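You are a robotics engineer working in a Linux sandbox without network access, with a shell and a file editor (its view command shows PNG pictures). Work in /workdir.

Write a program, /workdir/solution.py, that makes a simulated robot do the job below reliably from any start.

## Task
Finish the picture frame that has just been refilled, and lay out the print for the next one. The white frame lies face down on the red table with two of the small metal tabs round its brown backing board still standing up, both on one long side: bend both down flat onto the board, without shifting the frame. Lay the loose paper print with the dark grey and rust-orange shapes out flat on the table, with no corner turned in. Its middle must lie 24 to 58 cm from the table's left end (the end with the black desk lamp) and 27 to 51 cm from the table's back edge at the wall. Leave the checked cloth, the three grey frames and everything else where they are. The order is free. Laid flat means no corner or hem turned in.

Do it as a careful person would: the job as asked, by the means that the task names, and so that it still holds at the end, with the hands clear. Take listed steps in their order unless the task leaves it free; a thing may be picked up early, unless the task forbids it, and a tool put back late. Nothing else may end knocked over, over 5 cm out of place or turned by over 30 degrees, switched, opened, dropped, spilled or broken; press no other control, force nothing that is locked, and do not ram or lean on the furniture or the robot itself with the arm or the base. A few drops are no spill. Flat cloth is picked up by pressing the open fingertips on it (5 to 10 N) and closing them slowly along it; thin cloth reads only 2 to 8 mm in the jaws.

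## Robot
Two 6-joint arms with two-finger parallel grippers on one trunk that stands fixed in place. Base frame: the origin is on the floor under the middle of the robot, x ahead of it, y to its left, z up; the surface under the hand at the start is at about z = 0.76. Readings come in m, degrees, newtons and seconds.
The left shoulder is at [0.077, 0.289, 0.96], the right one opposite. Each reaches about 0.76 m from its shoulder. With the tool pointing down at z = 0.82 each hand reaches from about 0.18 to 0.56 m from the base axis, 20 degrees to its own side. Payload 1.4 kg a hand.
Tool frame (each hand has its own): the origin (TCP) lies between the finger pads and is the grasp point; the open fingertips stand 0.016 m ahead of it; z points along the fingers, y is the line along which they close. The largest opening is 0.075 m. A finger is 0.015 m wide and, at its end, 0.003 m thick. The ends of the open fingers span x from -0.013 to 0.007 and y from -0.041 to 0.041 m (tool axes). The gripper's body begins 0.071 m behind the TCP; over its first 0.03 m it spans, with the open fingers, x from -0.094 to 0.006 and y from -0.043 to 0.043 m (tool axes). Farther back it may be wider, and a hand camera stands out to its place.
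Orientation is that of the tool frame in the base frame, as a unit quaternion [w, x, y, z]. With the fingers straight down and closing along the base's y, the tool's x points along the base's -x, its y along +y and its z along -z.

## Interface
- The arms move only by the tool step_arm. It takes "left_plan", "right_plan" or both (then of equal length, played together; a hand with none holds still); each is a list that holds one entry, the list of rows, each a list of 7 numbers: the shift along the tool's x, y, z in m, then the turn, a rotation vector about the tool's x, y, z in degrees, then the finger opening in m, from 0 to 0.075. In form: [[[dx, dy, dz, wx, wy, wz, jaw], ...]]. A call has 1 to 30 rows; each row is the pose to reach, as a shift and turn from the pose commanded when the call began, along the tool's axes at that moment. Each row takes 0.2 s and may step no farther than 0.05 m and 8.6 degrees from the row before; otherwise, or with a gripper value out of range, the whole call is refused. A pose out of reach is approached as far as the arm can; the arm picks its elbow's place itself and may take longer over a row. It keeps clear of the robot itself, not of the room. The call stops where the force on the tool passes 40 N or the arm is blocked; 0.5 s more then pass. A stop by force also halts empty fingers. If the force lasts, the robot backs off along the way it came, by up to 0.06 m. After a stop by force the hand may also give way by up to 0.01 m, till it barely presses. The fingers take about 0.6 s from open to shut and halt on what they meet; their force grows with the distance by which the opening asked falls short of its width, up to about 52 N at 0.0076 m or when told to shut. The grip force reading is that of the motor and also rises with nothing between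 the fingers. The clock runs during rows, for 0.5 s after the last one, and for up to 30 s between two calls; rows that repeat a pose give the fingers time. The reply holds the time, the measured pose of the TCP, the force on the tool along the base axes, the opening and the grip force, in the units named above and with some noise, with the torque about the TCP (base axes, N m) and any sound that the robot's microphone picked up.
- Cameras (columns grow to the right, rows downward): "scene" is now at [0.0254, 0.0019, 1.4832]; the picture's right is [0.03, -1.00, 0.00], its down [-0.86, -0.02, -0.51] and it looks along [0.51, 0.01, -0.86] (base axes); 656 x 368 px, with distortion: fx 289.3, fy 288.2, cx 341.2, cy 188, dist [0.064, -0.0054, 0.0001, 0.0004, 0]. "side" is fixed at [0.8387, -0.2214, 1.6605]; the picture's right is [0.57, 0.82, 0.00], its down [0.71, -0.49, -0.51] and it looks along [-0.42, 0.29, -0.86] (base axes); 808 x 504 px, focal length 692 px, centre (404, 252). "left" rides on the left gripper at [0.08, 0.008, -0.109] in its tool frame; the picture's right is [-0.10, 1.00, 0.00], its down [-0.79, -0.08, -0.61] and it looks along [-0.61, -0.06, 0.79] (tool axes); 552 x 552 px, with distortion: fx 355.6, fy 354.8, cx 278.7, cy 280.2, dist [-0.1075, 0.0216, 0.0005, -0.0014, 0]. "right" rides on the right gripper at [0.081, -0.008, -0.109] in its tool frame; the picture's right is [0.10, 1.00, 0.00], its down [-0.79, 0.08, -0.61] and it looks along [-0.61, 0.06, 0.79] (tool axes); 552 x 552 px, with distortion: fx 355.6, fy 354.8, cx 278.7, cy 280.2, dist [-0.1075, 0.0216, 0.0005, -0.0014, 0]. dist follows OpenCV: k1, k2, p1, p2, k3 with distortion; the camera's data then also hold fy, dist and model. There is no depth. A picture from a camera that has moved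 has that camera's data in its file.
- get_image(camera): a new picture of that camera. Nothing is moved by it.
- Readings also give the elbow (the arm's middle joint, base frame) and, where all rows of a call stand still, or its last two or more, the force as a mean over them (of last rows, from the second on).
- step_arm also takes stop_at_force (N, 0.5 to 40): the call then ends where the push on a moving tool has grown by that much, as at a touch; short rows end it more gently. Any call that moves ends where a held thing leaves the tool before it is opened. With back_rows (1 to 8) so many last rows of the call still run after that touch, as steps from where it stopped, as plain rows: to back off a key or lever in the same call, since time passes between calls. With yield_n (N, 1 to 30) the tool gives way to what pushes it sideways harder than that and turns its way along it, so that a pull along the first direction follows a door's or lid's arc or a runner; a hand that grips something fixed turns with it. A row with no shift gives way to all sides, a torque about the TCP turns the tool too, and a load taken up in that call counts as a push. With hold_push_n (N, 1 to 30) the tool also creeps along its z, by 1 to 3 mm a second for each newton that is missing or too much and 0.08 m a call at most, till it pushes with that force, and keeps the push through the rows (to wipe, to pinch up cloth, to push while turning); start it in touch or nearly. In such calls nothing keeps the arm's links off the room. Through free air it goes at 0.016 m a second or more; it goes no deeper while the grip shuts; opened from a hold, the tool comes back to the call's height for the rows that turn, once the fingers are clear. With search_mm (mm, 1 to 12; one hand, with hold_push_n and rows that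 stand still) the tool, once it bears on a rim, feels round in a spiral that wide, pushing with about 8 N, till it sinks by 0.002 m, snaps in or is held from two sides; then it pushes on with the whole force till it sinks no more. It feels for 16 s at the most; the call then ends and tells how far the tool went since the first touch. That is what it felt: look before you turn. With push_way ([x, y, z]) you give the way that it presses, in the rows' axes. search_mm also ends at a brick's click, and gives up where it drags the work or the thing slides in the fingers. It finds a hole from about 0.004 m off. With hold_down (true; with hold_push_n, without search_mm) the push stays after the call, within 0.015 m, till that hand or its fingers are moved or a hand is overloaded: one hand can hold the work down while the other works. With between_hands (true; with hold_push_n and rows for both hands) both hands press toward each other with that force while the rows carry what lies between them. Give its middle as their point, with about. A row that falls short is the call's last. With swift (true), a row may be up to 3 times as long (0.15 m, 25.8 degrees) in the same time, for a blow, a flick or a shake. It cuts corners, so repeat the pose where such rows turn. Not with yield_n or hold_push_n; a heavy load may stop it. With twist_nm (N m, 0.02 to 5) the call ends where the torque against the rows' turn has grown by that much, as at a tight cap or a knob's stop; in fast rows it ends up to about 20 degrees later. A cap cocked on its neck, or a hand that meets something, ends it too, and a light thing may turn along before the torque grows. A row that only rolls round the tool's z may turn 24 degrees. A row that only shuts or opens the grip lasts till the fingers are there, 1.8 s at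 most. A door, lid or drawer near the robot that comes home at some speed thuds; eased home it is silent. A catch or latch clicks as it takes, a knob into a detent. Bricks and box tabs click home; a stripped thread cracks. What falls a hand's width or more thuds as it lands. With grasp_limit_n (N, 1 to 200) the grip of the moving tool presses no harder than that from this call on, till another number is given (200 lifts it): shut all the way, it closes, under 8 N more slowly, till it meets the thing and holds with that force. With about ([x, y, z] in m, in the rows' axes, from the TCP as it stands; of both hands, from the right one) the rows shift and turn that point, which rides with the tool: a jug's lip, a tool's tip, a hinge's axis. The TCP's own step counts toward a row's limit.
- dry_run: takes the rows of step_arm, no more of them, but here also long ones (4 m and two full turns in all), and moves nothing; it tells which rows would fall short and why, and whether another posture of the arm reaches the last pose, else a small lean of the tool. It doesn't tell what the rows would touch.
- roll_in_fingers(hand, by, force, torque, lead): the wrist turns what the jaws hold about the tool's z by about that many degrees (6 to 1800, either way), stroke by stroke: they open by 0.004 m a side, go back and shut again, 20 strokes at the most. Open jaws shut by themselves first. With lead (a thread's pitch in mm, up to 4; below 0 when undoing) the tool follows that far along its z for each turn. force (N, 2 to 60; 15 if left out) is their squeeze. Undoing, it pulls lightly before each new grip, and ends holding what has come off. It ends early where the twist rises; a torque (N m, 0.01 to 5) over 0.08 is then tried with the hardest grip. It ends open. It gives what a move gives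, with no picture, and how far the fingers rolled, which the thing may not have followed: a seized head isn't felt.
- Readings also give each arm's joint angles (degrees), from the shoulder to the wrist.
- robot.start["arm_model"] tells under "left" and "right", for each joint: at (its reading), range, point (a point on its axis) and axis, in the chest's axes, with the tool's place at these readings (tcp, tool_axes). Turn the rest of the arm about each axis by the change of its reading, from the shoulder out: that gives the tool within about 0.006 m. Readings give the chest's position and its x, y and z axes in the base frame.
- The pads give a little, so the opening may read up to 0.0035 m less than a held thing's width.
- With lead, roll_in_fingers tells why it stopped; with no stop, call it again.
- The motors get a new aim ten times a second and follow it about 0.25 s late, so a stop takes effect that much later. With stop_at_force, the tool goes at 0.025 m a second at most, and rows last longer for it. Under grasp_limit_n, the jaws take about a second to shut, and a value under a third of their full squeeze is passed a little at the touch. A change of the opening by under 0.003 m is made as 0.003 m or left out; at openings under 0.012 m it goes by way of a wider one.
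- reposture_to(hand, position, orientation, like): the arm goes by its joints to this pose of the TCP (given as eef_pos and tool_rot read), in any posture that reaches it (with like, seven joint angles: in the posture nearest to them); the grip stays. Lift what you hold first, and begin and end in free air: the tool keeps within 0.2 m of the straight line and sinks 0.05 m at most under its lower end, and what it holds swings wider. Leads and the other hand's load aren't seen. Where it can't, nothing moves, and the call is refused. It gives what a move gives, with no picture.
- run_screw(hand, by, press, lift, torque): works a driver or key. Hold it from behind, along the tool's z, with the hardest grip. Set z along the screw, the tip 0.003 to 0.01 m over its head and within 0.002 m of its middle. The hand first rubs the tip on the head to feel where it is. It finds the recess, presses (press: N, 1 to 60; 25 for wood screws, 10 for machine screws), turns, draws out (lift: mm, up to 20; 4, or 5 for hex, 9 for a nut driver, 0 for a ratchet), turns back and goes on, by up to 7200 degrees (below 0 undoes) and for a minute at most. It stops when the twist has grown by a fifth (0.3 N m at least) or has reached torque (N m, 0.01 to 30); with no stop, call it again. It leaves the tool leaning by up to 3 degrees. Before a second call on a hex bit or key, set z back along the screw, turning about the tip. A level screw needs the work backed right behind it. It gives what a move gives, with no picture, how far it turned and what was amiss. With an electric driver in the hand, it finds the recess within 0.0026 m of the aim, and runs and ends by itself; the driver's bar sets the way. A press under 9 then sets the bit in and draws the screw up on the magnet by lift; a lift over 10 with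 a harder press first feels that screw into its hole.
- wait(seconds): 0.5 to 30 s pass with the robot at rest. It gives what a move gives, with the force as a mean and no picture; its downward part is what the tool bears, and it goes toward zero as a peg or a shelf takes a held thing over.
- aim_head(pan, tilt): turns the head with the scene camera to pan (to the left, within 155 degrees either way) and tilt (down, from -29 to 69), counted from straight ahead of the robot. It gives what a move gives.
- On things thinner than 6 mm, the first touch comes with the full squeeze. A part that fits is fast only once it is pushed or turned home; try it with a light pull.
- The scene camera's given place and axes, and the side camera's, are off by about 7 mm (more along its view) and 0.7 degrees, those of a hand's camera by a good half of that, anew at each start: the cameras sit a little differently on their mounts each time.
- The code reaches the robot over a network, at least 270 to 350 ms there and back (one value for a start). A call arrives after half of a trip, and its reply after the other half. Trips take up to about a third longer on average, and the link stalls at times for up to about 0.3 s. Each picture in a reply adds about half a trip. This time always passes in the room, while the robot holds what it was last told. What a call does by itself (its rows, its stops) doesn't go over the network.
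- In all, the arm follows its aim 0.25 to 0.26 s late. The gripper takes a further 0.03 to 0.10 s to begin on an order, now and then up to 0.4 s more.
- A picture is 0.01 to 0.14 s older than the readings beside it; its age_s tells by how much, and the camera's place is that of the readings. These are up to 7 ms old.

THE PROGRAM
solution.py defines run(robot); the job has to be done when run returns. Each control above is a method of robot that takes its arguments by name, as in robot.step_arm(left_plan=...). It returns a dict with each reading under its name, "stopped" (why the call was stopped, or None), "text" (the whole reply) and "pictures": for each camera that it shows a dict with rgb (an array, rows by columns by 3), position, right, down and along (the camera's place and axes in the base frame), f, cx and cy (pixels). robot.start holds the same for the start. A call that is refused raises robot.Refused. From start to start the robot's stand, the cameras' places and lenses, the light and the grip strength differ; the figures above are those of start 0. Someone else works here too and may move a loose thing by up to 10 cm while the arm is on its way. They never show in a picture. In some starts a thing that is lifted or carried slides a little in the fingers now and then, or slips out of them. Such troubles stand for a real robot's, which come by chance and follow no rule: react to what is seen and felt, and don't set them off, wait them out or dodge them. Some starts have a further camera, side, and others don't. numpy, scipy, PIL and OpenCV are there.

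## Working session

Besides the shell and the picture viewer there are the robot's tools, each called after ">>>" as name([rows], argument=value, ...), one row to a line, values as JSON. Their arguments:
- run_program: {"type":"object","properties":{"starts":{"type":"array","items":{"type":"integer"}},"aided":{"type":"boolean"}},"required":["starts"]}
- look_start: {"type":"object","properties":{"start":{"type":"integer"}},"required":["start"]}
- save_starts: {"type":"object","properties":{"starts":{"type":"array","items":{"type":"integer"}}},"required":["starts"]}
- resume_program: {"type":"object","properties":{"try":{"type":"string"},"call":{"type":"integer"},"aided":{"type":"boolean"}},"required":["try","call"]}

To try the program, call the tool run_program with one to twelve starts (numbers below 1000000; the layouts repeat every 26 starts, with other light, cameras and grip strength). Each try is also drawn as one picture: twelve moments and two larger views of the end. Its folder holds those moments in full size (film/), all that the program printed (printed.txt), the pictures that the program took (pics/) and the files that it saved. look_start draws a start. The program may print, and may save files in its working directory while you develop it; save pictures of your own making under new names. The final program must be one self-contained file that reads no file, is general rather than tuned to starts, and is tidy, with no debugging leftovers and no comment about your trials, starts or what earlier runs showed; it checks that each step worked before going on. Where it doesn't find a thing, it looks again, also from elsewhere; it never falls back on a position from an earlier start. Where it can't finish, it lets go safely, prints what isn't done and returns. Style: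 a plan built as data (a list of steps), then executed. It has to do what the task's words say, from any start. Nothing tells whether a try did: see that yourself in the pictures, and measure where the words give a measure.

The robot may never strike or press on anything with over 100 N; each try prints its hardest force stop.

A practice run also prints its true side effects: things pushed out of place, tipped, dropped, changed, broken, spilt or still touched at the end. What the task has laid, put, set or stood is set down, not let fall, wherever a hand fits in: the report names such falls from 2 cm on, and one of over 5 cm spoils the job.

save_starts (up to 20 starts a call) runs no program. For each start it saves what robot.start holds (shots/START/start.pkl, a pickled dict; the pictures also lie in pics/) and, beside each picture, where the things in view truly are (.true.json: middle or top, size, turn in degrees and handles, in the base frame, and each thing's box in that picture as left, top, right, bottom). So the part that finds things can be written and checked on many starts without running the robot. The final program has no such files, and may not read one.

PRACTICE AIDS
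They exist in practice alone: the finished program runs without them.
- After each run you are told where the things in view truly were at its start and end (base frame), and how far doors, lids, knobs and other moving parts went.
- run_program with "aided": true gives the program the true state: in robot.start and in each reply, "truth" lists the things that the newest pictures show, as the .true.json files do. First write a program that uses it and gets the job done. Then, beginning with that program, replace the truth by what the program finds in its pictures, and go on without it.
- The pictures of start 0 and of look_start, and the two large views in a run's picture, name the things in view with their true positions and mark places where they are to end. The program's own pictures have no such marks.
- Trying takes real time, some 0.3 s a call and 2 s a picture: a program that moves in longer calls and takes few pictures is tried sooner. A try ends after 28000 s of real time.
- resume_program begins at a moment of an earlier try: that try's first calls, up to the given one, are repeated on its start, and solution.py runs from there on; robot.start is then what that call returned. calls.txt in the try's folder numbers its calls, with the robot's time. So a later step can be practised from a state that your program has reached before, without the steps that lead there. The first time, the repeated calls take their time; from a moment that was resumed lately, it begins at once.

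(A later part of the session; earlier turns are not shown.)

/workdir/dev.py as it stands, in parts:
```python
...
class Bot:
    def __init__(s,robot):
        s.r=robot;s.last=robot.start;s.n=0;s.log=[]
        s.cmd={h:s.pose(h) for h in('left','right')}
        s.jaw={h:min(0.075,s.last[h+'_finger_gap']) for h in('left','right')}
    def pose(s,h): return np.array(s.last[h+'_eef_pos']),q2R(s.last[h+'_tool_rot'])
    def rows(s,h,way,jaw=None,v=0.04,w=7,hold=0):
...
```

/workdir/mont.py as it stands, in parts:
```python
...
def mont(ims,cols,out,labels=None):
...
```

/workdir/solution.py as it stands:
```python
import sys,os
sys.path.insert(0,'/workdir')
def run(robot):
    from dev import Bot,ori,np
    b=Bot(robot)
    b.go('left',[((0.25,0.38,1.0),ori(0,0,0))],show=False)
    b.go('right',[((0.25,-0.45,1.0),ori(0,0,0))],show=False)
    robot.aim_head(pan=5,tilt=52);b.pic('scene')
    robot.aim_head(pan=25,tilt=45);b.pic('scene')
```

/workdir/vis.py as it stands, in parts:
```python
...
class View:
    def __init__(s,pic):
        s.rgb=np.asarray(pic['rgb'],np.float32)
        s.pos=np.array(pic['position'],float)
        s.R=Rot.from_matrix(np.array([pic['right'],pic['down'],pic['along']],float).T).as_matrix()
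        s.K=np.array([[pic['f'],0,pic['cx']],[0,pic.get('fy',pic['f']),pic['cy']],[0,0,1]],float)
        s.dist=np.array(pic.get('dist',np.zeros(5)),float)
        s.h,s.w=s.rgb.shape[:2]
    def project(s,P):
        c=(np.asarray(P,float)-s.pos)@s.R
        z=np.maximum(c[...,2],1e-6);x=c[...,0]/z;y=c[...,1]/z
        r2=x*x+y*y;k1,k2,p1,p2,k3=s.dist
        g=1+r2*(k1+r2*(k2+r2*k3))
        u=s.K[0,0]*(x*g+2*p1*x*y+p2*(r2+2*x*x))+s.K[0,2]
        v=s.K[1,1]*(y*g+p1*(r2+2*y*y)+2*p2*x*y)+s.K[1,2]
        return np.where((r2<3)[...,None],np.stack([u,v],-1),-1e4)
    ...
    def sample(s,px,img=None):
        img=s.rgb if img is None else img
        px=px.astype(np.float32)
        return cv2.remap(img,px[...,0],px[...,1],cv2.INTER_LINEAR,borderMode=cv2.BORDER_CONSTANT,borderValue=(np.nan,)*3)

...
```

View /workdir/v/a.png

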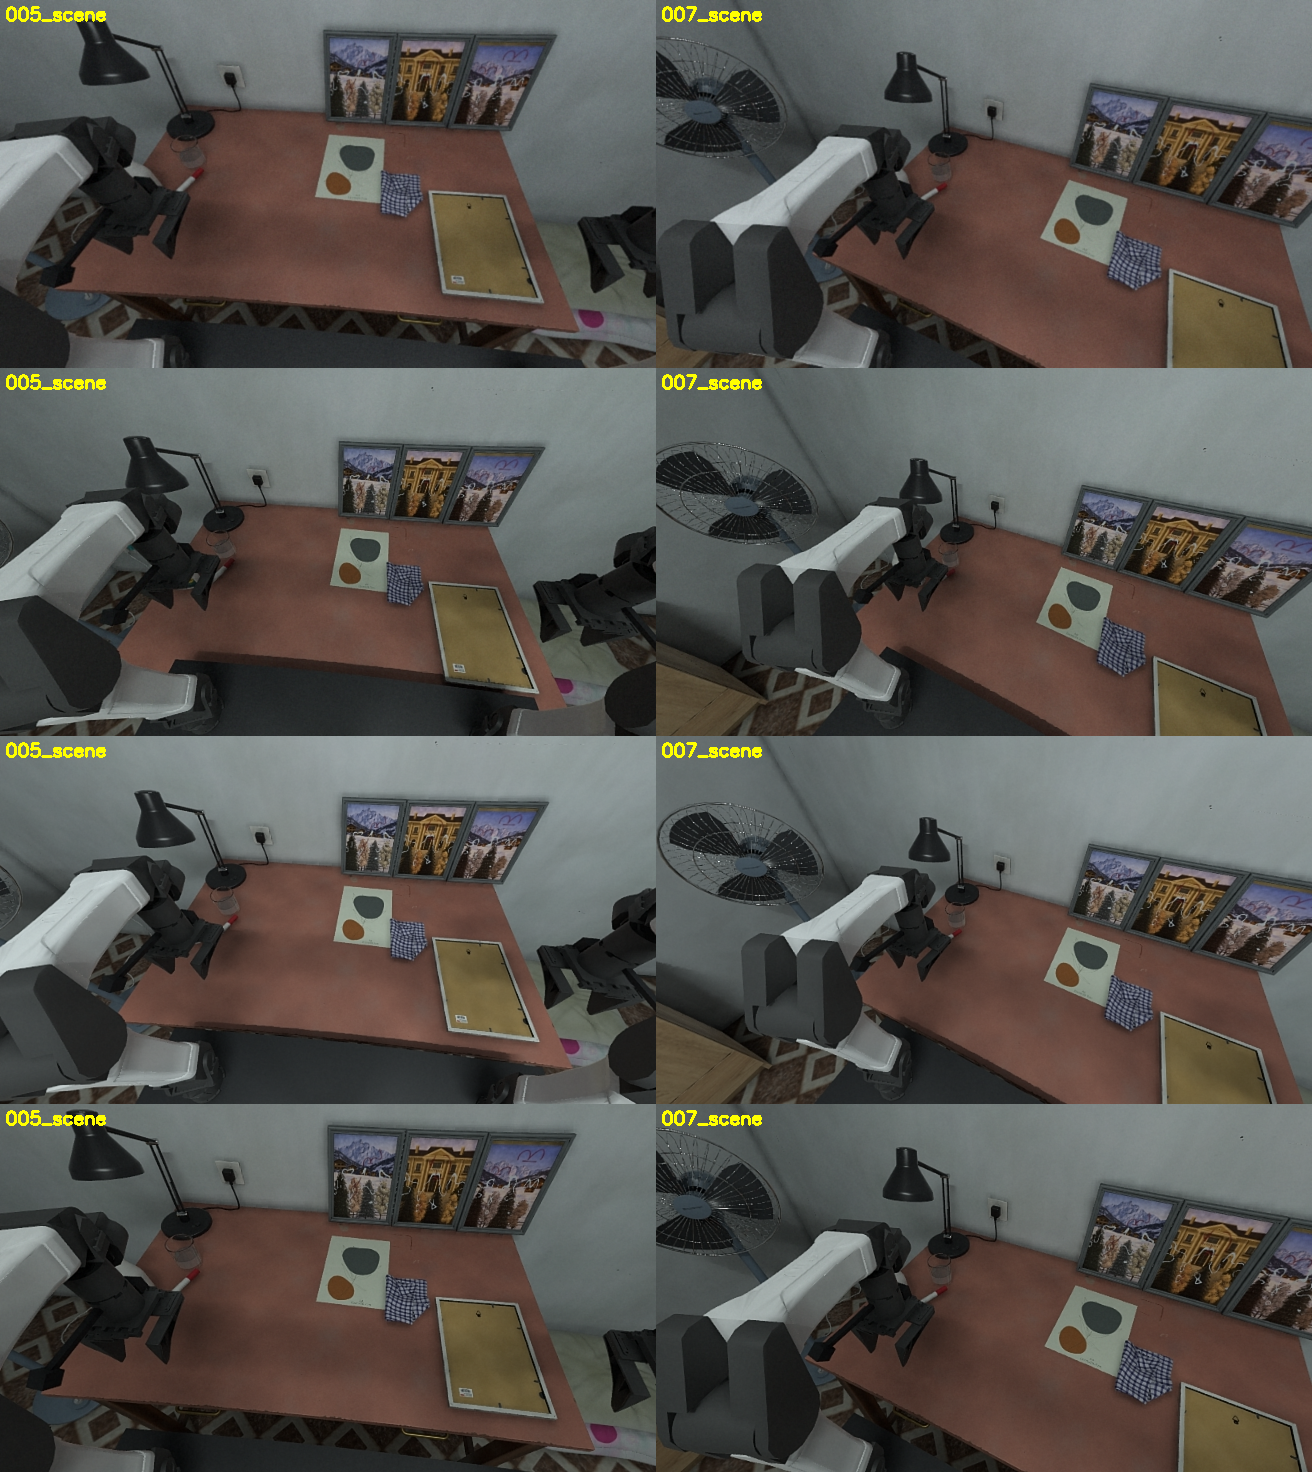

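```bash
cd /workdir
cat > p_head.py <<'E'
import numpy as np, cv2
from vis import View
from scipy.spatial.transform import Rotation as Rot
from scipy.ndimage import binary_fill_holes
TABLE_Z=0.76
def disc(d,step): 
    n=int(d/step)|1
    return cv2.getStructuringElement(cv2.MORPH_ELLIPSE,(n,n))
class Map:
    def __init__(s,view,z,lo=(0.08,-0.85),hi=(1.25,1.0),step=0.0025):
        s.lo,s.step,s.z=np.array(lo),step,z
        x,y=np.meshgrid(np.arange(lo[0],hi[0],step),np.arange(lo[1],hi[1],step),indexing='ij')
        s.rgb=np.nan_to_num(view.sample(view.project(np.stack([x,y,np.full_like(x,z)],-1)),cv2.GaussianBlur(view.rgb,(0,0),0.8)))
        L=np.log(s.rgb+4)
        s.red,s.blue,s.level=L[...,0]-L[...,1],L[...,2]-L[...,1],s.rgb[...,1]
    def blobs(s,mask,thin):
        mask=cv2.morphologyEx(mask.astype(np.uint8),cv2.MORPH_OPEN,disc(thin,s.step))
        n,lab,st,_=cv2.connectedComponentsWithStats(mask)
        return [lab==k for k in 1+np.argsort(-st[1:,4])[:6]]
    def rect(s,blob):
        pts=np.argwhere(blob).astype(np.float32)
        c,size,ang=cv2.minAreaRect(pts)
        if size[0]<size[1]: size,ang=size[::-1],ang+90
        return s.lo+np.array(c)*s.step,(np.array(size)+1)*s.step,(ang+90)%180-90
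if __name__=='__main__':
    import pickle,glob,sys
    from mont import mont
    ims=[]
    for f in sorted(glob.glob('runs/013*/p0*_scene.pkl')):
        d=pickle.load(open(f,'rb'));v=View(d['pictures']['scene'])
        T={t['name']:t for t in d['truth']}
        m=Map(v,0.76)
        tab=m.blobs((m.red>0.2)&(m.blue>-0.3)&(m.level>25),0.02)[0]
        c,sz,a=m.rect(tab)
        r0,b0=np.median(m.red[tab]),np.median(m.blue[tab])
        z=T['near left table part']['top']
        out=f"{f[9:19]} tab {sz.round(3)} {a:.1f} left{c[1]+sz[0]/2-z[1]-.41:+.3f} back{c[0]+sz[1]/2-z[0]-.39:+.3f} r0 {r0:.2f} {b0:.2f}"
        m2=Map(v,0.772)
        bd=m2.blobs((m2.red>-0.02)&(m2.red<0.3)&(m2.blue<-0.28),0.02)[0];c,sz,a=m2.rect(bd)
        out+=f" | fr {(c-T['white picture frame']['centre'][:2]).round(3)} {sz.round(3)} {a:.1f}"
        pale=(m.red<0.1)&(m.blue<0.04)&(m.blue>-0.25)&(m.level>1.3*np.median(m.level[tab]))
        org=m.blobs((m.red>0.28)&(m.blue<-0.36),0.03)
        pp=None
        for b in m.blobs(pale,0.012):
            h=np.zeros(b.shape,np.uint8);cv2.fillConvexPoly(h,cv2.convexHull(cv2.findNonZero(b.astype(np.uint8))),1)
            if any((o&(h>0)).sum()>0.8*o.sum() for o in org):
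                c,sz,a=m.rect(b);pp=b
                out+=f" | pr {(c-T['rust abstract print']['centre'][:2]).round(3)} {sz.round(3)} {a:.1f}"
        print(out)
        im=m.rgb[...,::-1].astype(np.uint8).copy()
        for b,col in((tab,(0,0,255)),(bd,(0,255,255)),(pp,(0,255,0))):
            if b is not None: cv2.drawContours(im,cv2.findContours(b.astype(np.uint8),cv2.RETR_LIST,1)[0],-1,col,1)
        ims.append(np.ascontiguousarray(im[::-1,::-1]))
    mont(ims[0:8:2]+ims[1:4:2],2,'v/a.png')
E
python3 p_head.py
```

```text
start0/p00 tab [1.235 0.755] -89.6 left-0.001 back-0.022 r0 0.35 -0.12 | fr [0.003 0.01 ] [0.292 0.208] 0.0 | pr [-0.004  0.01 ] [0.299 0.212] -2.1
start0/p01 tab [1.233 0.755] -89.0 left-0.005 back-0.019 r0 0.35 -0.12 | fr [0.034 0.01 ] [0.235 0.208] 0.0 | pr [-0.003  0.011] [0.3   0.212] -1.8
start1/p00 tab [1.295 0.745] -89.9 left+0.014 back-0.008 r0 0.34 -0.14 | fr [0.721 0.046] [0.405 0.275] -9.3 | pr [0.001 0.007] [0.305 0.216] -3.1
start1/p01 tab [1.252 0.742] -90.0 left+0.014 back-0.014 r0 0.34 -0.14 | fr [0.705 0.042] [0.449 0.273] -11.5 | pr [-0.003  0.008] [0.303 0.214] -3.1
start2/p00 tab [1.278 0.751] 89.7 left-0.005 back-0.012 r0 0.34 -0.13 | fr [0.006 0.006] [0.293 0.207] -0.6 | pr [0.005 0.   ] [0.301 0.212] -2.8
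start2/p01 tab [1.237 0.755] -90.0 left+0.001 back-0.009 r0 0.34 -0.13 | fr [0.04  0.012] [0.226 0.207] -0.8 | pr [0.005 0.007] [0.301 0.212] -2.9
start3/p00 tab [1.252 0.77 ] 89.3 left+0.003 back-0.012 r0 0.34 -0.15 | fr [-0.008  0.001] [0.298 0.21 ] 0.0 | pr [-0.004  0.001] [0.305 0.215] -3.1
start3/p01 tab [1.244 0.766] 89.2 left-0.000 back-0.019 r0 0.35 -0.15 | fr [0.036 0.003] [0.208 0.2  ] -90.0 | pr [-0.009  0.   ] [0.301 0.213] -3.0
start4/p00 tab [1.29  0.744] -87.7 left+0.022 back+0.004 r0 0.30 -0.13 | fr [0.71  0.051] [0.428 0.273] -9.6 | pr [0.001 0.007] [0.306 0.218] -2.6
start4/p01 tab [1.228 0.742] -90.0 left+0.014 back-0.019 r0 0.30 -0.13 | fr [0.703 0.065] [0.415 0.231] -11.2 | pr [-0.002  0.007] [0.305 0.217] -2.6
start5/p00 tab [1.27  0.751] 89.9 left-0.004 back-0.017 r0 0.34 -0.10 | fr [0.004 0.01 ] [0.29  0.202] 0.0 | pr [-0.001  0.004] [0.298 0.21 ] -2.7
start5/p01 tab [1.222 0.745] -90.0 left-0.001 back-0.019 r0 0.34 -0.10 | fr [0.075 0.018] [0.202 0.148] -90.0 | pr [-0.001  0.01 ] [0.296 0.21 ] -2.7
start6/p00 tab [1.244 0.764] -89.4 left+0.009 back-0.010 r0 0.34 -0.11 | fr [0.008 0.011] [0.295 0.206] 0.6 | pr [0.003 0.012] [0.302 0.212] -2.0
start6/p01 tab [1.242 0.758] -89.3 left+0.010 back-0.013 r0 0.34 -0.11 | fr [0.026 0.013] [0.26  0.208] 0.0 | pr [0.003 0.015] [0.3   0.213] -2.0
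start7/p00 tab [1.288 0.739] -87.6 left+0.017 back-0.008 r0 0.32 -0.13 | fr [0.716 0.062] [0.412 0.272] -8.9 | pr [-0.     0.013] [0.301 0.214] -2.2
start7/p01 tab [1.254 0.747] -89.3 left+0.013 back-0.019 r0 0.32 -0.13 | fr [0.704 0.076] [0.394 0.232] -10.3 | pr [-0.001  0.012] [0.304 0.215] -2.4
```

View /workdir/v/a.png

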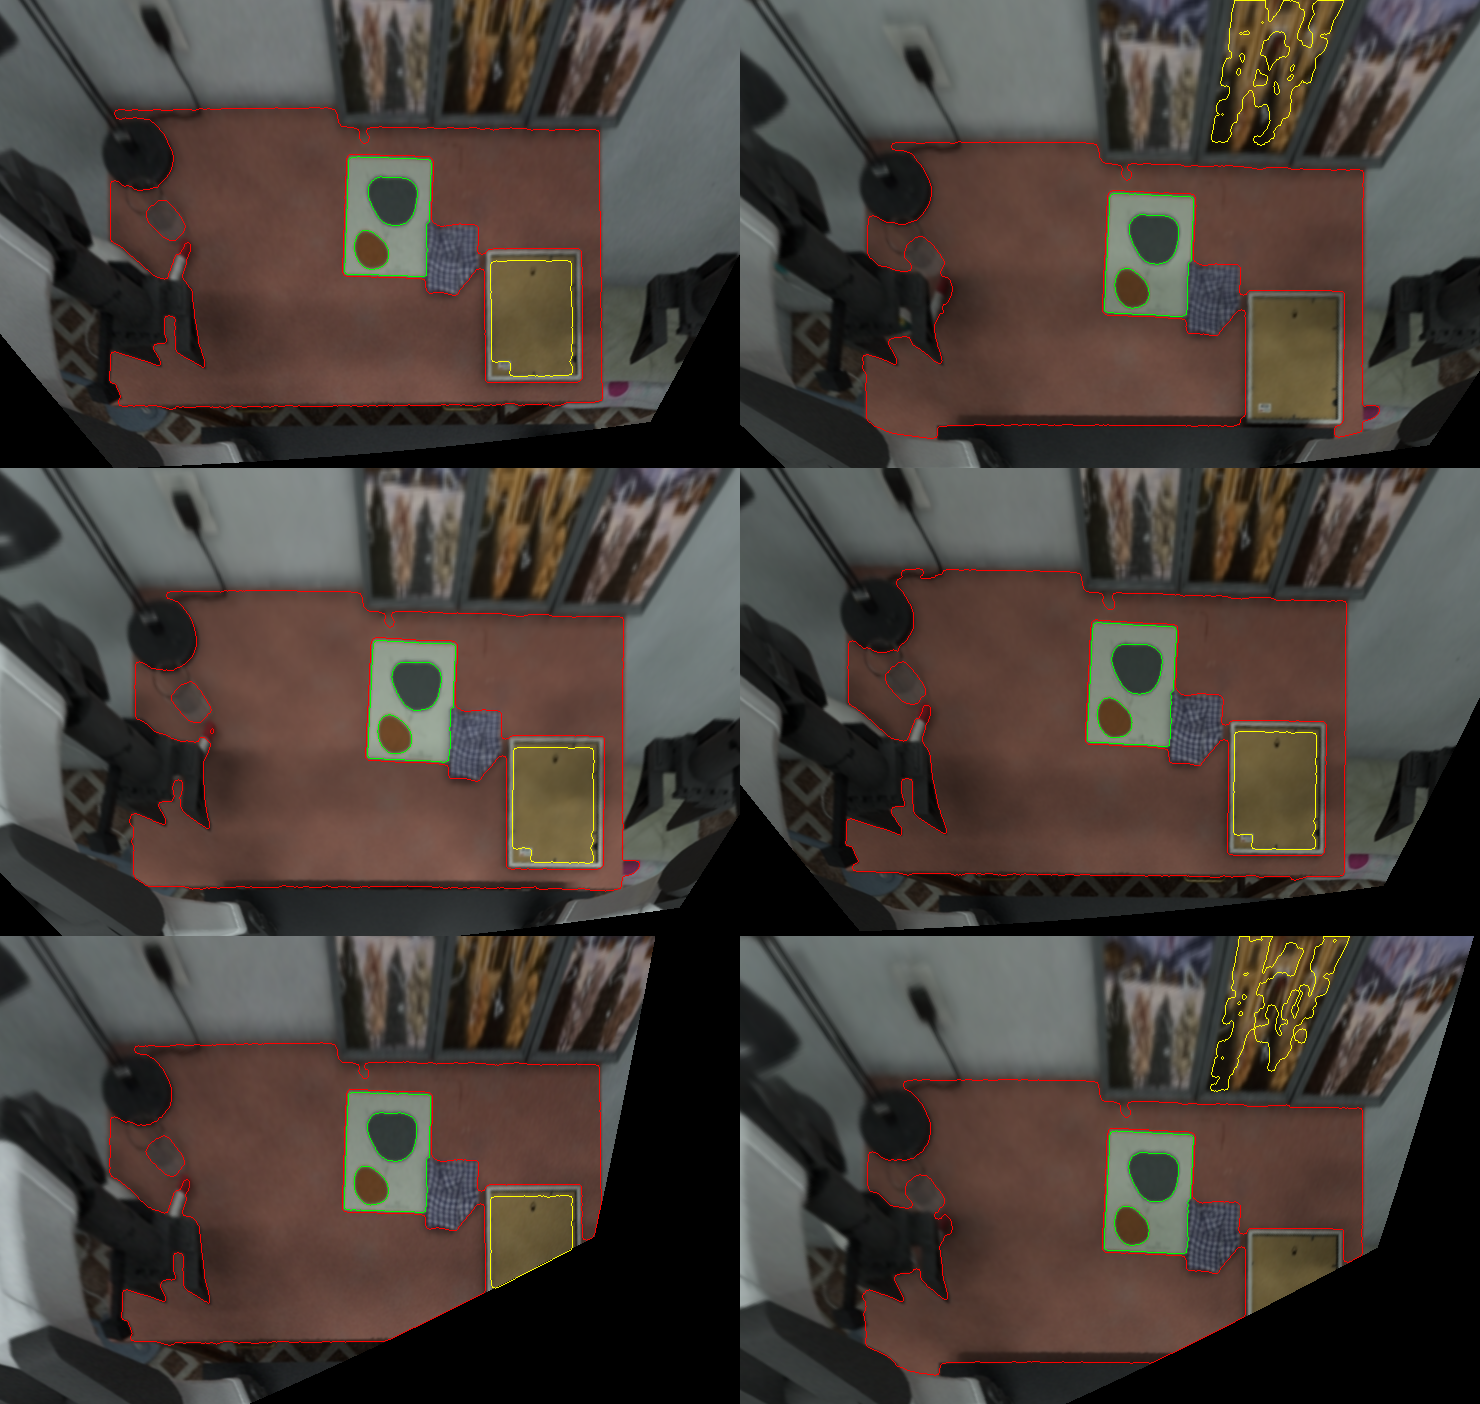

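```bash
cd /workdir && cat > prog.py <<'E'
"""Bend the white frame's two standing tabs flat, and slide the print to its place.

The right hand does the tabs.  The frame is too light to push against, so each
tab is pinched and tipped over about its root, then pressed straight down; the
hand camera steers by the frame's rim.  The left hand draws the print across
the table under a fingertip, watched by the head camera.
"""
from collections import namedtuple

import cv2
import numpy as np
from scipy.ndimage import gaussian_filter1d
from scipy.optimize import least_squares
from scipy.spatial.transform import Rotation

# Lengths are in metres, angles in degrees and forces in newtons.
TABLE_Z = 0.76
SHEET = np.array([0.297, 0.210])        # the print and the backing board are A4
FROM_LEFT_END = (0.24, 0.58)            # where the print's middle has to lie
FROM_BACK_EDGE = (0.27, 0.51)

# Frame axes: u along the long sides, v across, z up from the top of the rim.
RIM_HEIGHT = 0.016
RIM_OUTER = np.array([0.160, 0.116])
RIM_INNER = np.array([0.1505, 0.1065])
BOARD_Z = -0.004
TAB_ROOT = 0.106
TAB_LENGTH = 0.0125

FINGERTIP = np.array([0.0, 0.0, 0.016])  # middle of the fingers' ends, tool axes
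TIP_HALF_WIDTH = 0.0055
TIP_THICKNESS = 0.003
WIDE_OPEN = 0.075
SHOULDER = {"left": np.array([0.06, 0.30]), "right": np.array([0.06, -0.30])}
PARK = {"left": np.array([0.25, 0.38, 1.0]), "right": np.array([0.25, -0.45, 1.0])}
HEAD_AIMS = [(5, 52), (-8, 56), (18, 50), (5, 44), (5, 62)]
UP = np.array([0.0, 0.0, 1.0])

Rect = namedtuple("Rect", "centre size yaw")
Tab = namedtuple("Tab", "u side")


class Setback(Exception):
    """Something is not as the step needs it; the step may be tried anew."""


# ---------------------------------------------------------------- geometry

def turn(axis, degrees):
    return Rotation.from_euler(axis, degrees, degrees=True).as_matrix()


def plane_axes(yaw):
    return turn("z", yaw)[:2, :2]


def pointing_down(yaw=0.0, lean=0.0):
    """Tool axes with the fingers down, leaning forward by `lean` along `yaw`."""
    return turn("z", yaw) @ turn("y", -lean) @ np.diag([-1.0, 1.0, -1.0])


def lean_to_reach(hand, point, upright_reach):
    """How far the fingers must lean forward to touch the table at `point`."""
    beyond = np.linalg.norm(point[:2] - SHOULDER[hand]) - upright_reach
    return float(np.clip(250 * beyond, 0, 38))


def grid(first, second, z):
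    a, b = np.meshgrid(first, second, indexing="ij")
    return np.stack([a, b, np.full_like(a, z)], -1)


# ---------------------------------------------------------------- pictures

class View:
    """A picture together with its camera's pose and lens."""

    def __init__(self, picture):
        self.rgb = np.asarray(picture["rgb"], np.float32)
        self.position = np.array(picture["position"], float)
        axes = np.array([picture[name] for name in ("right", "down", "along")], float)
        self.axes = Rotation.from_matrix(axes.T).as_matrix()
        self.lens = np.array([[picture["f"], 0, picture["cx"]],
                              [0, picture.get("fy", picture["f"]), picture["cy"]],
                              [0, 0, 1]], float)
        self.dist = np.array(picture.get("dist", np.zeros(5)), float)

    def project(self, points):
        local = (np.asarray(points, float) - self.position) @ self.axes
        x, y = np.moveaxis(local[..., :2] / np.maximum(local[..., 2:], 1e-6), -1, 0)
        k1, k2, p1, p2, k3 = self.dist
        r2 = x * x + y * y
        gain = 1 + r2 * (k1 + r2 * (k2 + r2 * k3))
        bent = np.stack([x * gain + 2 * p1 * x * y + p2 * (r2 + 2 * x * x),
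                         y * gain + 2 * p2 * x * y + p1 * (r2 + 2 * y * y)], -1)
        pixels = bent * np.diag(self.lens)[:2] + self.lens[:2, 2]
        return np.where((r2 < 3)[..., None], pixels, -1e4)

    def rays(self, pixels):
        """Lines of sight through the pixels, in the camera's axes."""
        flat = cv2.undistortPointsIter(np.asarray(pixels, float).reshape(-1, 1, 2), self.lens,
                                       self.dist, None, None, (3, 20, 1e-7))[:, 0]
        return np.c_[flat, np.ones(len(flat))]

    def colours(self, pixels):
        """Colours at an array of pixels; NaN outside the picture."""
        pixels = pixels.astype(np.float32)
        return cv2.remap(self.rgb, pixels[..., 0], pixels[..., 1], cv2.INTER_LINEAR,
                         borderMode=cv2.BORDER_CONSTANT, borderValue=(np.nan,) * 3)


class TopMap:
    """A picture redrawn from above on a level plane, with the colours sorted."""

    STEP = 0.0025

    def __init__(self, view, z, low=(0.08, -0.85), high=(1.25, 1.0)):
        self.low = np.array(low)
        points = grid(np.arange(low[0], high[0], self.STEP), np.arange(low[1], high[1], self.STEP), z)
        rgb = cv2.GaussianBlur(np.nan_to_num(view.colours(view.project(points))), (0, 0), 1.0)
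        self.level = rgb[..., 1]
        red, blue = (np.log((rgb[..., k] + 4) / (self.level + 4)) for k in (0, 2))
        self.red = (red > 0.2) & (blue > -0.3) & (self.level > 25)
        self.brown = (red > -0.02) & (red < 0.3) & (blue < -0.28)
        self.orange = (red > 0.28) & (blue < -0.36)
        self.neutral = (red < 0.1) & (blue > -0.25) & (blue < 0.04)

    def blobs(self, mask, least_width):
        """The mask's largest connected parts, without anything narrower."""
        size = int(least_width / self.STEP) | 1
        disc = cv2.getStructuringElement(cv2.MORPH_ELLIPSE, (size, size))
        solid = cv2.morphologyEx(mask.astype(np.uint8), cv2.MORPH_OPEN, disc)
        _, labels, stats, _ = cv2.connectedComponentsWithStats(solid)
        return [labels == 1 + k for k in np.argsort(-stats[1:, cv2.CC_STAT_AREA])[:8]]

    def area(self, mask):
        return mask.sum() * self.STEP ** 2

    def rect(self, blob):
        """The smallest rectangle round a blob; its yaw is that of the long sides."""
        centre, size, yaw = cv2.minAreaRect(np.argwhere(blob).astype(np.float32))
        if size[0] < size[1]:
            size, yaw = size[::-1], yaw + 90
        return Rect(self.low + np.array(centre) * self.STEP,
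                    (np.array(size) + 1) * self.STEP, (yaw + 90) % 180 - 90)

    def holds(self, mask, points):
        cells = np.round((points - self.low) / self.STEP).astype(int)
        cells = np.clip(cells, 0, np.array(mask.shape) - 1)
        return mask[cells[..., 0], cells[..., 1]]


def hull(blob):
    filled = np.zeros(blob.shape, np.uint8)
    cv2.fillConvexPoly(filled, cv2.convexHull(cv2.findNonZero(blob.astype(np.uint8))), 1)
    return filled > 0


def find_zone(view):
    """The part of the table where the print's middle has to end."""
    top = TopMap(view, TABLE_Z)
    for blob in top.blobs(top.red, 0.02)[:1]:
        table = top.rect(blob)
        if table.size[0] > 1.0 and table.size[1] > 0.6:
            yaw = table.yaw % 180 - 90
            corner = table.size[::-1] / 2
            spans = np.array([FROM_BACK_EDGE, FROM_LEFT_END])
            centre = table.centre + plane_axes(yaw) @ (corner - spans.mean(1))
            return Rect(centre, spans[:, 1] - spans[:, 0], yaw)
    return None


def find_board(view):
    """The frame's brown backing board."""
    top = TopMap(view, TABLE_Z + RIM_HEIGHT + BOARD_Z)
    for blob in top.blobs(top.brown, 0.02):
        board = top.rect(blob)
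        if np.all(abs(board.size - SHEET) < 0.03) and top.area(blob) > 0.8 * board.size.prod():
            return board
    return None


Sheet = namedtuple("Sheet", "rect top mask")


def find_print(view):
    """The pale sheet that has an orange shape on it."""
    top = TopMap(view, TABLE_Z)
    if not top.red.any():
        return None
    pale = top.neutral & (top.level > 1.3 * np.median(top.level[top.red]))
    shapes = top.blobs(top.orange, 0.03)
    for blob in top.blobs(pale, 0.012):
        mask, rect = hull(blob), top.rect(blob)
        if (np.all(abs(rect.size - SHEET) < 0.04)
                and any((shape & mask).sum() > 0.8 * shape.sum() for shape in shapes)):
            return Sheet(rect, top, mask)
    return None


def rim_edges(view, reach):
    """Points on the rim's edges within `reach` pixels of where the view expects them.

    Gives the pixels, and for each a point on its edge and the edge's direction.
    """
    pixels, anchors, directions = [], [], []
    steps = np.arange(-reach - 4, reach + 4.1, 0.5)
    for axis, sign in ((0, -1), (0, 1), (1, -1), (1, 1)):
        outward, along = sign * np.eye(3)[axis], np.eye(3)[1 - axis]
        run = np.arange(0.006 - RIM_INNER[1 - axis], RIM_INNER[1 - axis] - 0.005, 0.003)
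        edges = [(RIM_INNER[axis], 1)]
        if view.position @ outward < RIM_OUTER[axis] - 0.003:    # the outer wall is hidden
            edges.append((RIM_OUTER[axis], -1))
        for distance, white_way in edges:
            points = outward * distance + run[:, None] * along
            expected = view.project(points)
            inside = ((expected > 3) & (expected < np.array(view.rgb.shape[1::-1]) - 4)).all(1)
            if inside.sum() < 3:
                continue
            points, expected = points[inside], expected[inside]
            tangent = view.project(points + 0.001 * along) - expected
            normal = tangent[:, ::-1] * [1, -1] / np.linalg.norm(tangent, axis=1)[:, None]
            to_white = view.project(points + 0.001 * white_way * outward) - expected
            normal *= np.sign((normal * to_white).sum(1))[:, None]
            profiles = view.colours(expected[:, None] + steps[:, None] * normal[:, None])
            slopes = np.nan_to_num(gaussian_filter1d(profiles.min(-1), 1.5, axis=1, order=1))
            for start, way, profile, slope in zip(expected, normal, profiles, slopes):
                j = 8 + slope[8:-8].argmax()
                before, peak, after = slope[j - 1:j + 2]
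                white, dark = profile[j + 4], profile[j - 4]
                if (peak > max(before, after)
                        and white.min() > max(0.8 * white.max(), 1.45 * dark.min(), 65)):
                    offset = steps[j] + 0.25 * (before - after) / (before - 2 * peak + after)
                    pixels.append(start + offset * way)
                    anchors.append(outward * distance)
                    directions.append(along)
    return np.array(pixels), np.array(anchors), np.array(directions)


def fit_to_rim(view, pivot, shift_spread, turn_spread, reaches):
    """Shift the view and turn it about `pivot` until the rim lies where it is seen.

    Gives the shift, the turn and how many of the frame's sides then agree.
    """
    offset, axes = view.position - pivot, view.axes
    spreads = np.repeat([shift_spread, np.radians(turn_spread)], 3)

    def posed(change):
        rotation = Rotation.from_rotvec(change[3:]).as_matrix()
        return pivot + change[:3] + rotation @ offset, rotation @ axes

    def misses(change):
        position, camera = posed(change)
        normals = np.cross(anchors - position, directions) @ camera
        return view.lens[0, 0] * (normals * rays).sum(1) / np.hypot(*normals.T[:2])

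    change = np.zeros(6)
    for reach in reaches:
        pixels, anchors, directions = rim_edges(view, reach)
        if len(pixels) < 20:
            return change[:3], np.eye(3), 0
        rays = view.rays(pixels)
        _, edge, counts = np.unique(anchors, axis=0, return_inverse=True, return_counts=True)
        trust = 5 / np.sqrt(np.maximum(counts[edge.ravel()], 20))
        for k in range(1, 5):
            weights = trust / np.hypot(1, misses(change) / max(0.5, reach / 2 / k))
            change = least_squares(lambda c: np.r_[weights * misses(c), c / spreads], change,
                                   x_scale=[0.01] * 3 + [0.05] * 3, method="lm").x
        view.position, view.axes = posed(change)
    agreeing = np.sign(anchors[abs(misses(change)) < 1.2])
    sides = (np.unique(agreeing, axis=0, return_counts=True)[1] >= 10).sum()
    return change[:3], Rotation.from_rotvec(change[3:]).as_matrix(), int(sides)


def board_offset(view):
    """How far from its expected place the board lies in a view in frame axes."""
    top = TopMap(view, BOARD_Z, (-0.32, -0.28), (0.32, 0.28))
    window = tuple(int(n) | 1 for n in SHEET[::-1] / top.STEP)
    score = top.brown.astype(np.float32) - top.red
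    cover = cv2.blur(score, window, borderType=cv2.BORDER_CONSTANT)
    if cover.max() < 0.4:
        raise Setback("the hand camera does not show the backing board")
    best = np.argwhere(cover > cover.max() - 0.005).mean(0)
    return np.r_[top.low + best * top.STEP, 0]


def finger_end(view, expected, way):
    """The pixel at the end of a dark finger that points along `way`."""
    across = np.array([-way[1], way[0]])
    steps = np.arange(-30, 30.1, 0.25)
    patch = view.colours(expected + steps[:, None, None] * way + steps[None, :, None] * across)[..., 0]
    threshold = np.mean(np.percentile(patch, (4, 70)))
    count, labels = cv2.connectedComponents((patch < threshold).astype(np.uint8))
    entering = np.bincount(labels[0], minlength=count + 1)[1:]
    finger = labels == 1 + entering.argmax()
    rows = np.nonzero(finger.sum(1) >= 12)[0]
    if len(rows) < 20:
        raise Setback("the fingertips cannot be made out")
    column = np.nonzero(finger[rows[-9]])[0].mean()
    return expected + steps[rows[-1]] * way + (steps[0] + 0.25 * column) * across


def fingertip_error(view, position, axes, gap):
    """Where the camera sees the open fingertips, from where they are read, in tool axes."""
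    span = np.array([0, gap + TIP_THICKNESS, 0])
    front = FINGERTIP + [TIP_HALF_WIDTH, 0, 0]
    ends = []
    for side in (-0.5, 0.5):
        point = position + axes @ (front + side * span)
        expected = view.project(point)
        way = view.project(point + 0.001 * axes[:, 2]) - expected
        ends.append(finger_end(view, expected, way / np.linalg.norm(way)))
    rays = view.rays(ends) @ view.axes.T @ axes
    depths = np.linalg.lstsq(np.stack([-rays[0], rays[1]], 1), span, rcond=None)[0]
    error = (view.position - position) @ axes + depths @ rays / 2 - front
    if np.linalg.norm(error) > 0.016:
        raise Setback("the fingertips are not seen where they should be")
    return error


# ---------------------------------------------------------------- the robot

class Arm:
    """One arm, moved by the place of its fingertips and the axes of its tool."""

    def __init__(self, robot, hand):
        self.robot, self.hand = robot, hand
        self.reading = robot.start
        self.jaw = min(WIDE_OPEN, self.read("finger_gap"))

    def read(self, name):
        return self.reading[f"{self.hand}_{name}"]

    @property
    def tcp(self):
        return np.array(self.read("eef_pos"))

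    @property
    def axes(self):
        return Rotation.from_quat(np.roll(self.read("tool_rot"), -1)).as_matrix()

    @property
    def tip(self):
        return self.tcp + self.axes @ FINGERTIP

    def view(self):
        return View(self.robot.get_image(camera=self.hand)["pictures"][self.hand])

    def follow(self, poses, jaw=None, stride=0.04, rest=1, **options):
        """Go through the (tip, axes) poses in straight lines, then rest for some rows."""
        self.jaw = self.jaw if jaw is None else jaw
        path, tip, axes = [], self.tip, self.axes
        for next_tip, next_axes in poses:
            swing = Rotation.from_matrix(axes.T @ next_axes).as_rotvec()
            count = int(np.ceil(max(1, np.linalg.norm(next_tip - tip) / stride,
                                    np.degrees(np.linalg.norm(swing)) / 7)))
            for share in np.arange(1, count + 1) / count:
                between = axes @ Rotation.from_rotvec(share * swing).as_matrix()
                path.append((tip + share * (next_tip - tip) - between @ FINGERTIP, between))
            tip, axes = next_tip, next_axes
        path += path[-1:] * rest
        tcp, axes = self.tcp, self.axes
        for first in range(0, len(path), 30):
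            part = path[first:first + 30]
            rows = [np.r_[(place - tcp) @ axes,
                          Rotation.from_matrix(axes.T @ between).as_rotvec(degrees=True),
                          self.jaw].tolist() for place, between in part]
            self.reading = self.robot.step_arm(**{f"{self.hand}_plan": [rows]}, **options)
            if self.reading["stopped"]:
                raise Setback(f"the {self.hand} arm was stopped: {self.reading['stopped']}")
            tcp, axes = part[-1]

    def go(self, tip, axes, **options):
        """Move through free air, and make sure of having arrived."""
        for _ in range(2):
            self.follow([(tip, axes)], **options)
            if np.linalg.norm(self.tip - tip) < 0.015:
                return
        raise Setback(f"the {self.hand} hand does not reach {np.round(tip, 2)}")

    def shift(self, by, **options):
        self.follow([(self.tip + by, self.axes)], **options)

    def grip(self, jaw):
        self.shift(np.zeros(3), jaw=jaw, rest=2)

    def press(self, force, rest, poses=(), **options):
        """Bear straight down with `force`, standing still or sliding through the poses."""
        self.follow(poses or [(self.tip, self.axes)], rest=rest, hold_push_n=force,
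                    push_way=(-UP @ self.axes).tolist(), **options)

    def rise(self):
        """Get clear of everything that lies on the table."""
        if self.tip[2] < TABLE_Z + 0.07:
            self.shift((TABLE_Z + 0.11 - self.tip[2]) * UP)

    def park(self):
        if np.linalg.norm(self.tip - PARK[self.hand]) > 0.04:
            self.rise()
            self.follow([(PARK[self.hand] - FINGERTIP, pointing_down())])


class FrameGuide:
    """Steers a hand in the frame's axes, by what its camera sees of the rim.

    The arm's readings are put right by a shift and a turn.  Those from a wide
    view are kept as the anchor, from which close views may differ but little.
    """

    def __init__(self, arm, board):
        self.arm = arm
        self.origin = np.r_[board.centre, TABLE_Z + RIM_HEIGHT]
        self.frame_axes = turn("z", board.yaw)
        self.anchor = self.fix = (np.zeros(3), np.eye(3))
        self.tip_error = np.zeros(3)

    def to_frame(self, point):
        return (point - self.origin) @ self.frame_axes

    @property
    def tip(self):
        shift, rotation = self.fix
        axes = rotation @ self.frame_axes.T @ self.arm.axes
        return self.to_frame(self.arm.tip) + shift + axes @ self.tip_error

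    def arm_pose(self, tip, axes):
        """The readings at which the fingertips have this pose in the frame's axes."""
        shift, rotation = self.fix
        return (self.origin + self.frame_axes @ (tip - shift - axes @ self.tip_error),
                self.frame_axes @ rotation.T @ axes)

    def go(self, tip, axes, **options):
        self.arm.go(*self.arm_pose(np.array(tip, float), axes), **options)

    def look(self, shift_spread=0.002, turn_spread=0.5, reaches=(16, 8, 4, 3), sides=2, search=False):
        """Take a picture, correct the readings by it, and give it in frame axes."""
        view = self.arm.view()
        shift, rotation = self.anchor
        read_tip = self.to_frame(self.arm.tip)
        view.position = read_tip + shift + rotation @ (self.to_frame(view.position) - read_tip)
        view.axes = rotation @ self.frame_axes.T @ view.axes
        if search:
            offset = board_offset(view)
            shift, view.position = shift - offset, view.position - offset
        more_shift, more_turn, seen = fit_to_rim(view, read_tip + shift, shift_spread, turn_spread, reaches)
        if seen < sides:
            raise Setback("the frame is not where it was")
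        self.fix = (shift + more_shift, more_turn @ rotation)
        return view

    def lock_on(self):
        """Find the rim from high above, then the hand's own fingertips over the board."""
        self.go((-0.08, 0.008, 0.18), pointing_down(), jaw=0.0)
        self.look(0.04, 6, (24, 12, 5, 3), sides=4, search=True)
        self.anchor = self.fix
        self.go((-0.06, 0.008, 0.08), pointing_down(), jaw=WIDE_OPEN, rest=3)
        self.tip_error = fingertip_error(self.arm.view(), self.arm.tcp, self.arm.axes,
                                         self.arm.read("finger_gap"))

    def overview(self):
        """Look at both long sides from over the board."""
        self.go((-0.06, 0.008, 0.08), pointing_down(), jaw=0.0, rest=3)
        view = self.look(0.004, 1, (20, 10, 4, 3), sides=3)
        self.anchor = self.fix
        return view


# ---------------------------------------------------------------- the job

class Job:
    """What the steps share, and the steps themselves."""

    def __init__(self, robot):
        self.robot = robot
        self.left, self.right = Arm(robot, "left"), Arm(robot, "right")
        self.head_aim = None
        self.guide = None
        self.tabs = []
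        self.zone = None

    def head_view(self, aim):
        if aim != self.head_aim:
            self.robot.aim_head(pan=aim[0], tilt=aim[1])
            self.head_aim = aim
        return View(self.robot.get_image(camera="scene")["pictures"]["scene"])

    def search(self, finder, name):
        """Look for something with the head, the arms out of the way."""
        self.left.park()
        self.right.park()
        for aim in HEAD_AIMS:
            found = finder(self.head_view(aim))
            if found is not None:
                return found
        raise Setback(f"{name} is not to be seen")

    def view_frame(self):
        if self.guide is None:
            guide = FrameGuide(self.right, self.search(find_board, "the white frame"))
            guide.lock_on()
            self.guide = guide
        return self.guide.overview()

    def find_tabs(self, attempt):
        self.view_frame()
        self.tabs = [Tab(-0.075, 1), Tab(0.075, 1)]

    def over_tab(self, tab, inset, jaw):
        """Bring the fingertips just over a tab, `inset` inside its root."""
        guide = self.guide
        spot = np.array([tab.u, tab.side * (TAB_ROOT - inset), 0.0])
        lean = lean_to_reach("right", guide.origin + guide.frame_axes @ spot, 0.49)
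        axes = pointing_down(lean=lean)
        spot[2] = TIP_HALF_WIDTH * np.sin(np.radians(lean))
        guide.go(spot + [-0.006, 0, 0.045], axes, jaw=jaw)
        guide.look()
        for _ in range(3):
            self.right.shift(guide.frame_axes @ (spot + [-0.002, 0, 0.017] - guide.tip))
            guide.look()
            miss = abs(spot + [-0.002, 0, 0.017] - guide.tip)
            if np.all(miss < [0.003, 0.0015, 0.004]):
                break
        return spot

    def tip_over(self, tab, jaw):
        """Pinch a standing tab and tip it half way over about its root."""
        arm, guide = self.right, self.guide
        spot = self.over_tab(tab, 0.0, jaw)
        arm.shift(guide.frame_axes @ (spot + [-0.001, 0, 0.001] - guide.tip))
        guide.look()
        arm.grip(0.0)
        guide.look()
        root = arm.tip + guide.frame_axes @ ([tab.u, tab.side * TAB_ROOT, BOARD_Z] - guide.tip)
        poses = []
        for angle in np.arange(5, 46, 5):
            roll = guide.frame_axes @ turn("x", tab.side * angle) @ guide.frame_axes.T
            poses.append((root + roll @ (arm.tip - root) - 0.0002 * angle * UP, roll @ arm.axes))
        arm.follow(poses)
        arm.grip(0.005)
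        arm.shift(guide.frame_axes @ [0, -0.03 * tab.side, 0.04])

    def press_down(self, tab, force):
        self.over_tab(tab, 0.0075, 0.0)
        self.right.press(force, rest=12)
        self.guide.look()
        self.right.rise()

    def bend_tab(self, attempt, index):
        tab = self.tabs[index]
        if self.guide is None:
            self.view_frame()
        self.tip_over(tab, 0.014)
        self.press_down(tab, 14)
        self.view_frame()

    def place_print(self, attempt):
        self.zone = self.zone or self.search(find_zone, "the table's outline")
        sheet = self.search(find_print, "the print")
        goal = self.zone.centre + np.clip(sheet.rect.centre - self.zone.centre, -0.2 * self.zone.size, 0.2 * self.zone.size) * [0.3, 1]
        path = plan_stroke(sheet, goal)
        arm = self.left
        outward = path[0] - SHOULDER["left"]
        lean = max(lean_to_reach("left", point, 0.47) for point in path)
        axes = pointing_down(np.degrees(np.arctan2(outward[1], outward[0])), lean)
        arm.go(np.r_[path[0], TABLE_Z + 0.10], axes, jaw=0.0)
        arm.go(np.r_[path[0], TABLE_Z + 0.03], axes)
        self.head_view(self.head_aim)
        arm.view()
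        arm.press(4, rest=14)
        arm.view()
        start = arm.tip
        arm.press(4, rest=1, poses=[(start + np.r_[point - path[0], 0], arm.axes) for point in path[1:]])
        arm.view()
        arm.rise()
        self.search(find_print, "the print")


def plan_stroke(sheet, goal):
    """A fingertip path that draws the sheet's middle straight to the goal."""
    rect = sheet.rect
    way = goal - rect.centre
    length = np.linalg.norm(way)
    way /= length
    half = SHEET / 2 - 0.03
    arms = grid(np.linspace(-half[0], half[0], 25), np.linspace(-half[1], half[1], 17), 0)
    arms = arms[..., :2].reshape(-1, 2) @ plane_axes(rect.yaw).T
    reach = np.linalg.norm(rect.centre + arms - SHOULDER["left"], axis=1)
    aside = abs(arms @ [-way[1], way[0]])
    cost = aside + 2 * np.maximum(0, 0.06 - arms @ way) + 10 * np.maximum(0, reach - 0.60) + 0.1 * reach
    lever = arms[cost.argmin()]
    count = int(np.clip(np.ceil(length / 0.012), 1, 26))
    path = [rect.centre + lever]
    for k in range(1, count + 1):
        swing = (lever[0] * way[1] - lever[1] * way[0]) * length / count / 0.098 ** 2
        lever = plane_axes(np.degrees(swing)) @ lever
        path.append(rect.centre + way * length * k / count + lever)
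    return path


Step = namedtuple("Step", "name action arguments attempts")

PLAN = [
    Step("find the standing tabs", Job.find_tabs, (), 3),
    Step("bend the first tab flat", Job.bend_tab, (0,), 4),
    Step("bend the second tab flat", Job.bend_tab, (1,), 4),
    Step("lay the print in its place", Job.place_print, (), 1),
]


def run(robot):
    job = Job(robot)
    for step in PLAN:
        for attempt in range(step.attempts):
            try:
                step.action(job, attempt, *step.arguments)
                break
            except Setback as setback:
                print(f"{step.name}: {setback}")
                job.guide = None
        else:
            print(f"NOT DONE: {step.name}")
E
cat > devwrap.py <<'E'
import sys,pickle,numpy as np
sys.path.insert(0,'/workdir')
np.set_printoptions(precision=4,suppress=True,linewidth=200)
LOG=open('log.txt','w',buffering=1)
def log(*a): print(*a,file=LOG)
mm=lambda a:'('+' '.join(f'{1000*x:.1f}' for x in a)+')'
class Proxy:
    def __init__(s,r): s.r=r;s.start=r.start;s.Refused=r.Refused;s.n=0;s.k=0;s.last=r.start;s.truth=[]
    def __getattr__(s,name):
        f=getattr(s.r,name)
        def call(**kw):
            s.n+=1;r=f(**kw)
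            if name=='step_arm':
                h='left' if 'left_plan' in kw else 'right';s.last=r
                o={k:v for k,v in kw.items() if 'plan' not in k and k!='push_way'}
                log(f"  [{s.n}] {h[0]} t={r['time_s']} n={len(kw[h+'_plan'][0])} p={mm(r[h+'_eef_pos'])} F={r[h+'_contact_force']} gap={r[h+'_finger_gap']} G={r[h+'_grasp_force']} {o or ''} {r['stopped'] or ''}")
                if o: log('      ',[l for l in r['text'].split('\n') if not l.startswith(('left_','right_','time_s','chest','head'))])
            if name=='get_image':
                d=dict(r);d['reading']={k:v for k,v in s.last.items() if k!='pictures'}
                s.file=f"p{s.k:02d}_{kw['camera']}.pkl";pickle.dump(d,open(s.file,'wb'));s.k+=1
                s.truth=r.get('truth',[]);log(f"  [{s.n}] {s.file} {s.told()}")
            return r
        return call
    def told(s):
        o=[]
        for t in s.truth:
            n=t['name']
            if n=='white picture frame': o.append(f"fr={t['centre'][:2]},{t['yaw']}")
            if 'left tab' in n and 'frame' in n: o.append(f"{n[12]}={t['now']}")
            if 'print' in n: o.append(f"pr={t['centre'][:2]},{t['lies_open']}")
            if 'cloth' in n: o.append(f"cl={t['centre'][:2]}")
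        return ' '.join(sorted(o))
def instrument(prog,px):
    look=prog.FrameGuide.look
    def l(s,*a,**k):
        v=look(s,*a,**k)
        log(f"       tip={mm(s.tip)} shift={mm(s.fix[0])} turn={prog.Rotation.from_matrix(s.fix[1]).as_rotvec(degrees=True).round(1)} te={mm(s.tip_error)}")
        pickle.dump((v.position,v.axes),open(px.file.replace('.pkl','.pose'),'wb'))
        return v
    prog.FrameGuide.look=l
    for name in('tip_over','press_down','place_print','view_frame','bend_tab'):
        def mk(f,name=name):
            def g(s,*a,**k): log(name,a);return f(s,*a,**k)
            return g
        setattr(prog.Job,name,mk(getattr(prog.Job,name)))
def run(robot,patch=None):
    import prog
    px=Proxy(robot);instrument(prog,px)
    if patch: patch(prog,px)
    prog.run(px)
E
cat > solution.py <<'E'
import sys
sys.path.insert(0,'/workdir')
def run(robot):
    import devwrap
    devwrap.run(robot)
E
python3 -c "import prog"
```

```text
(no output)
```

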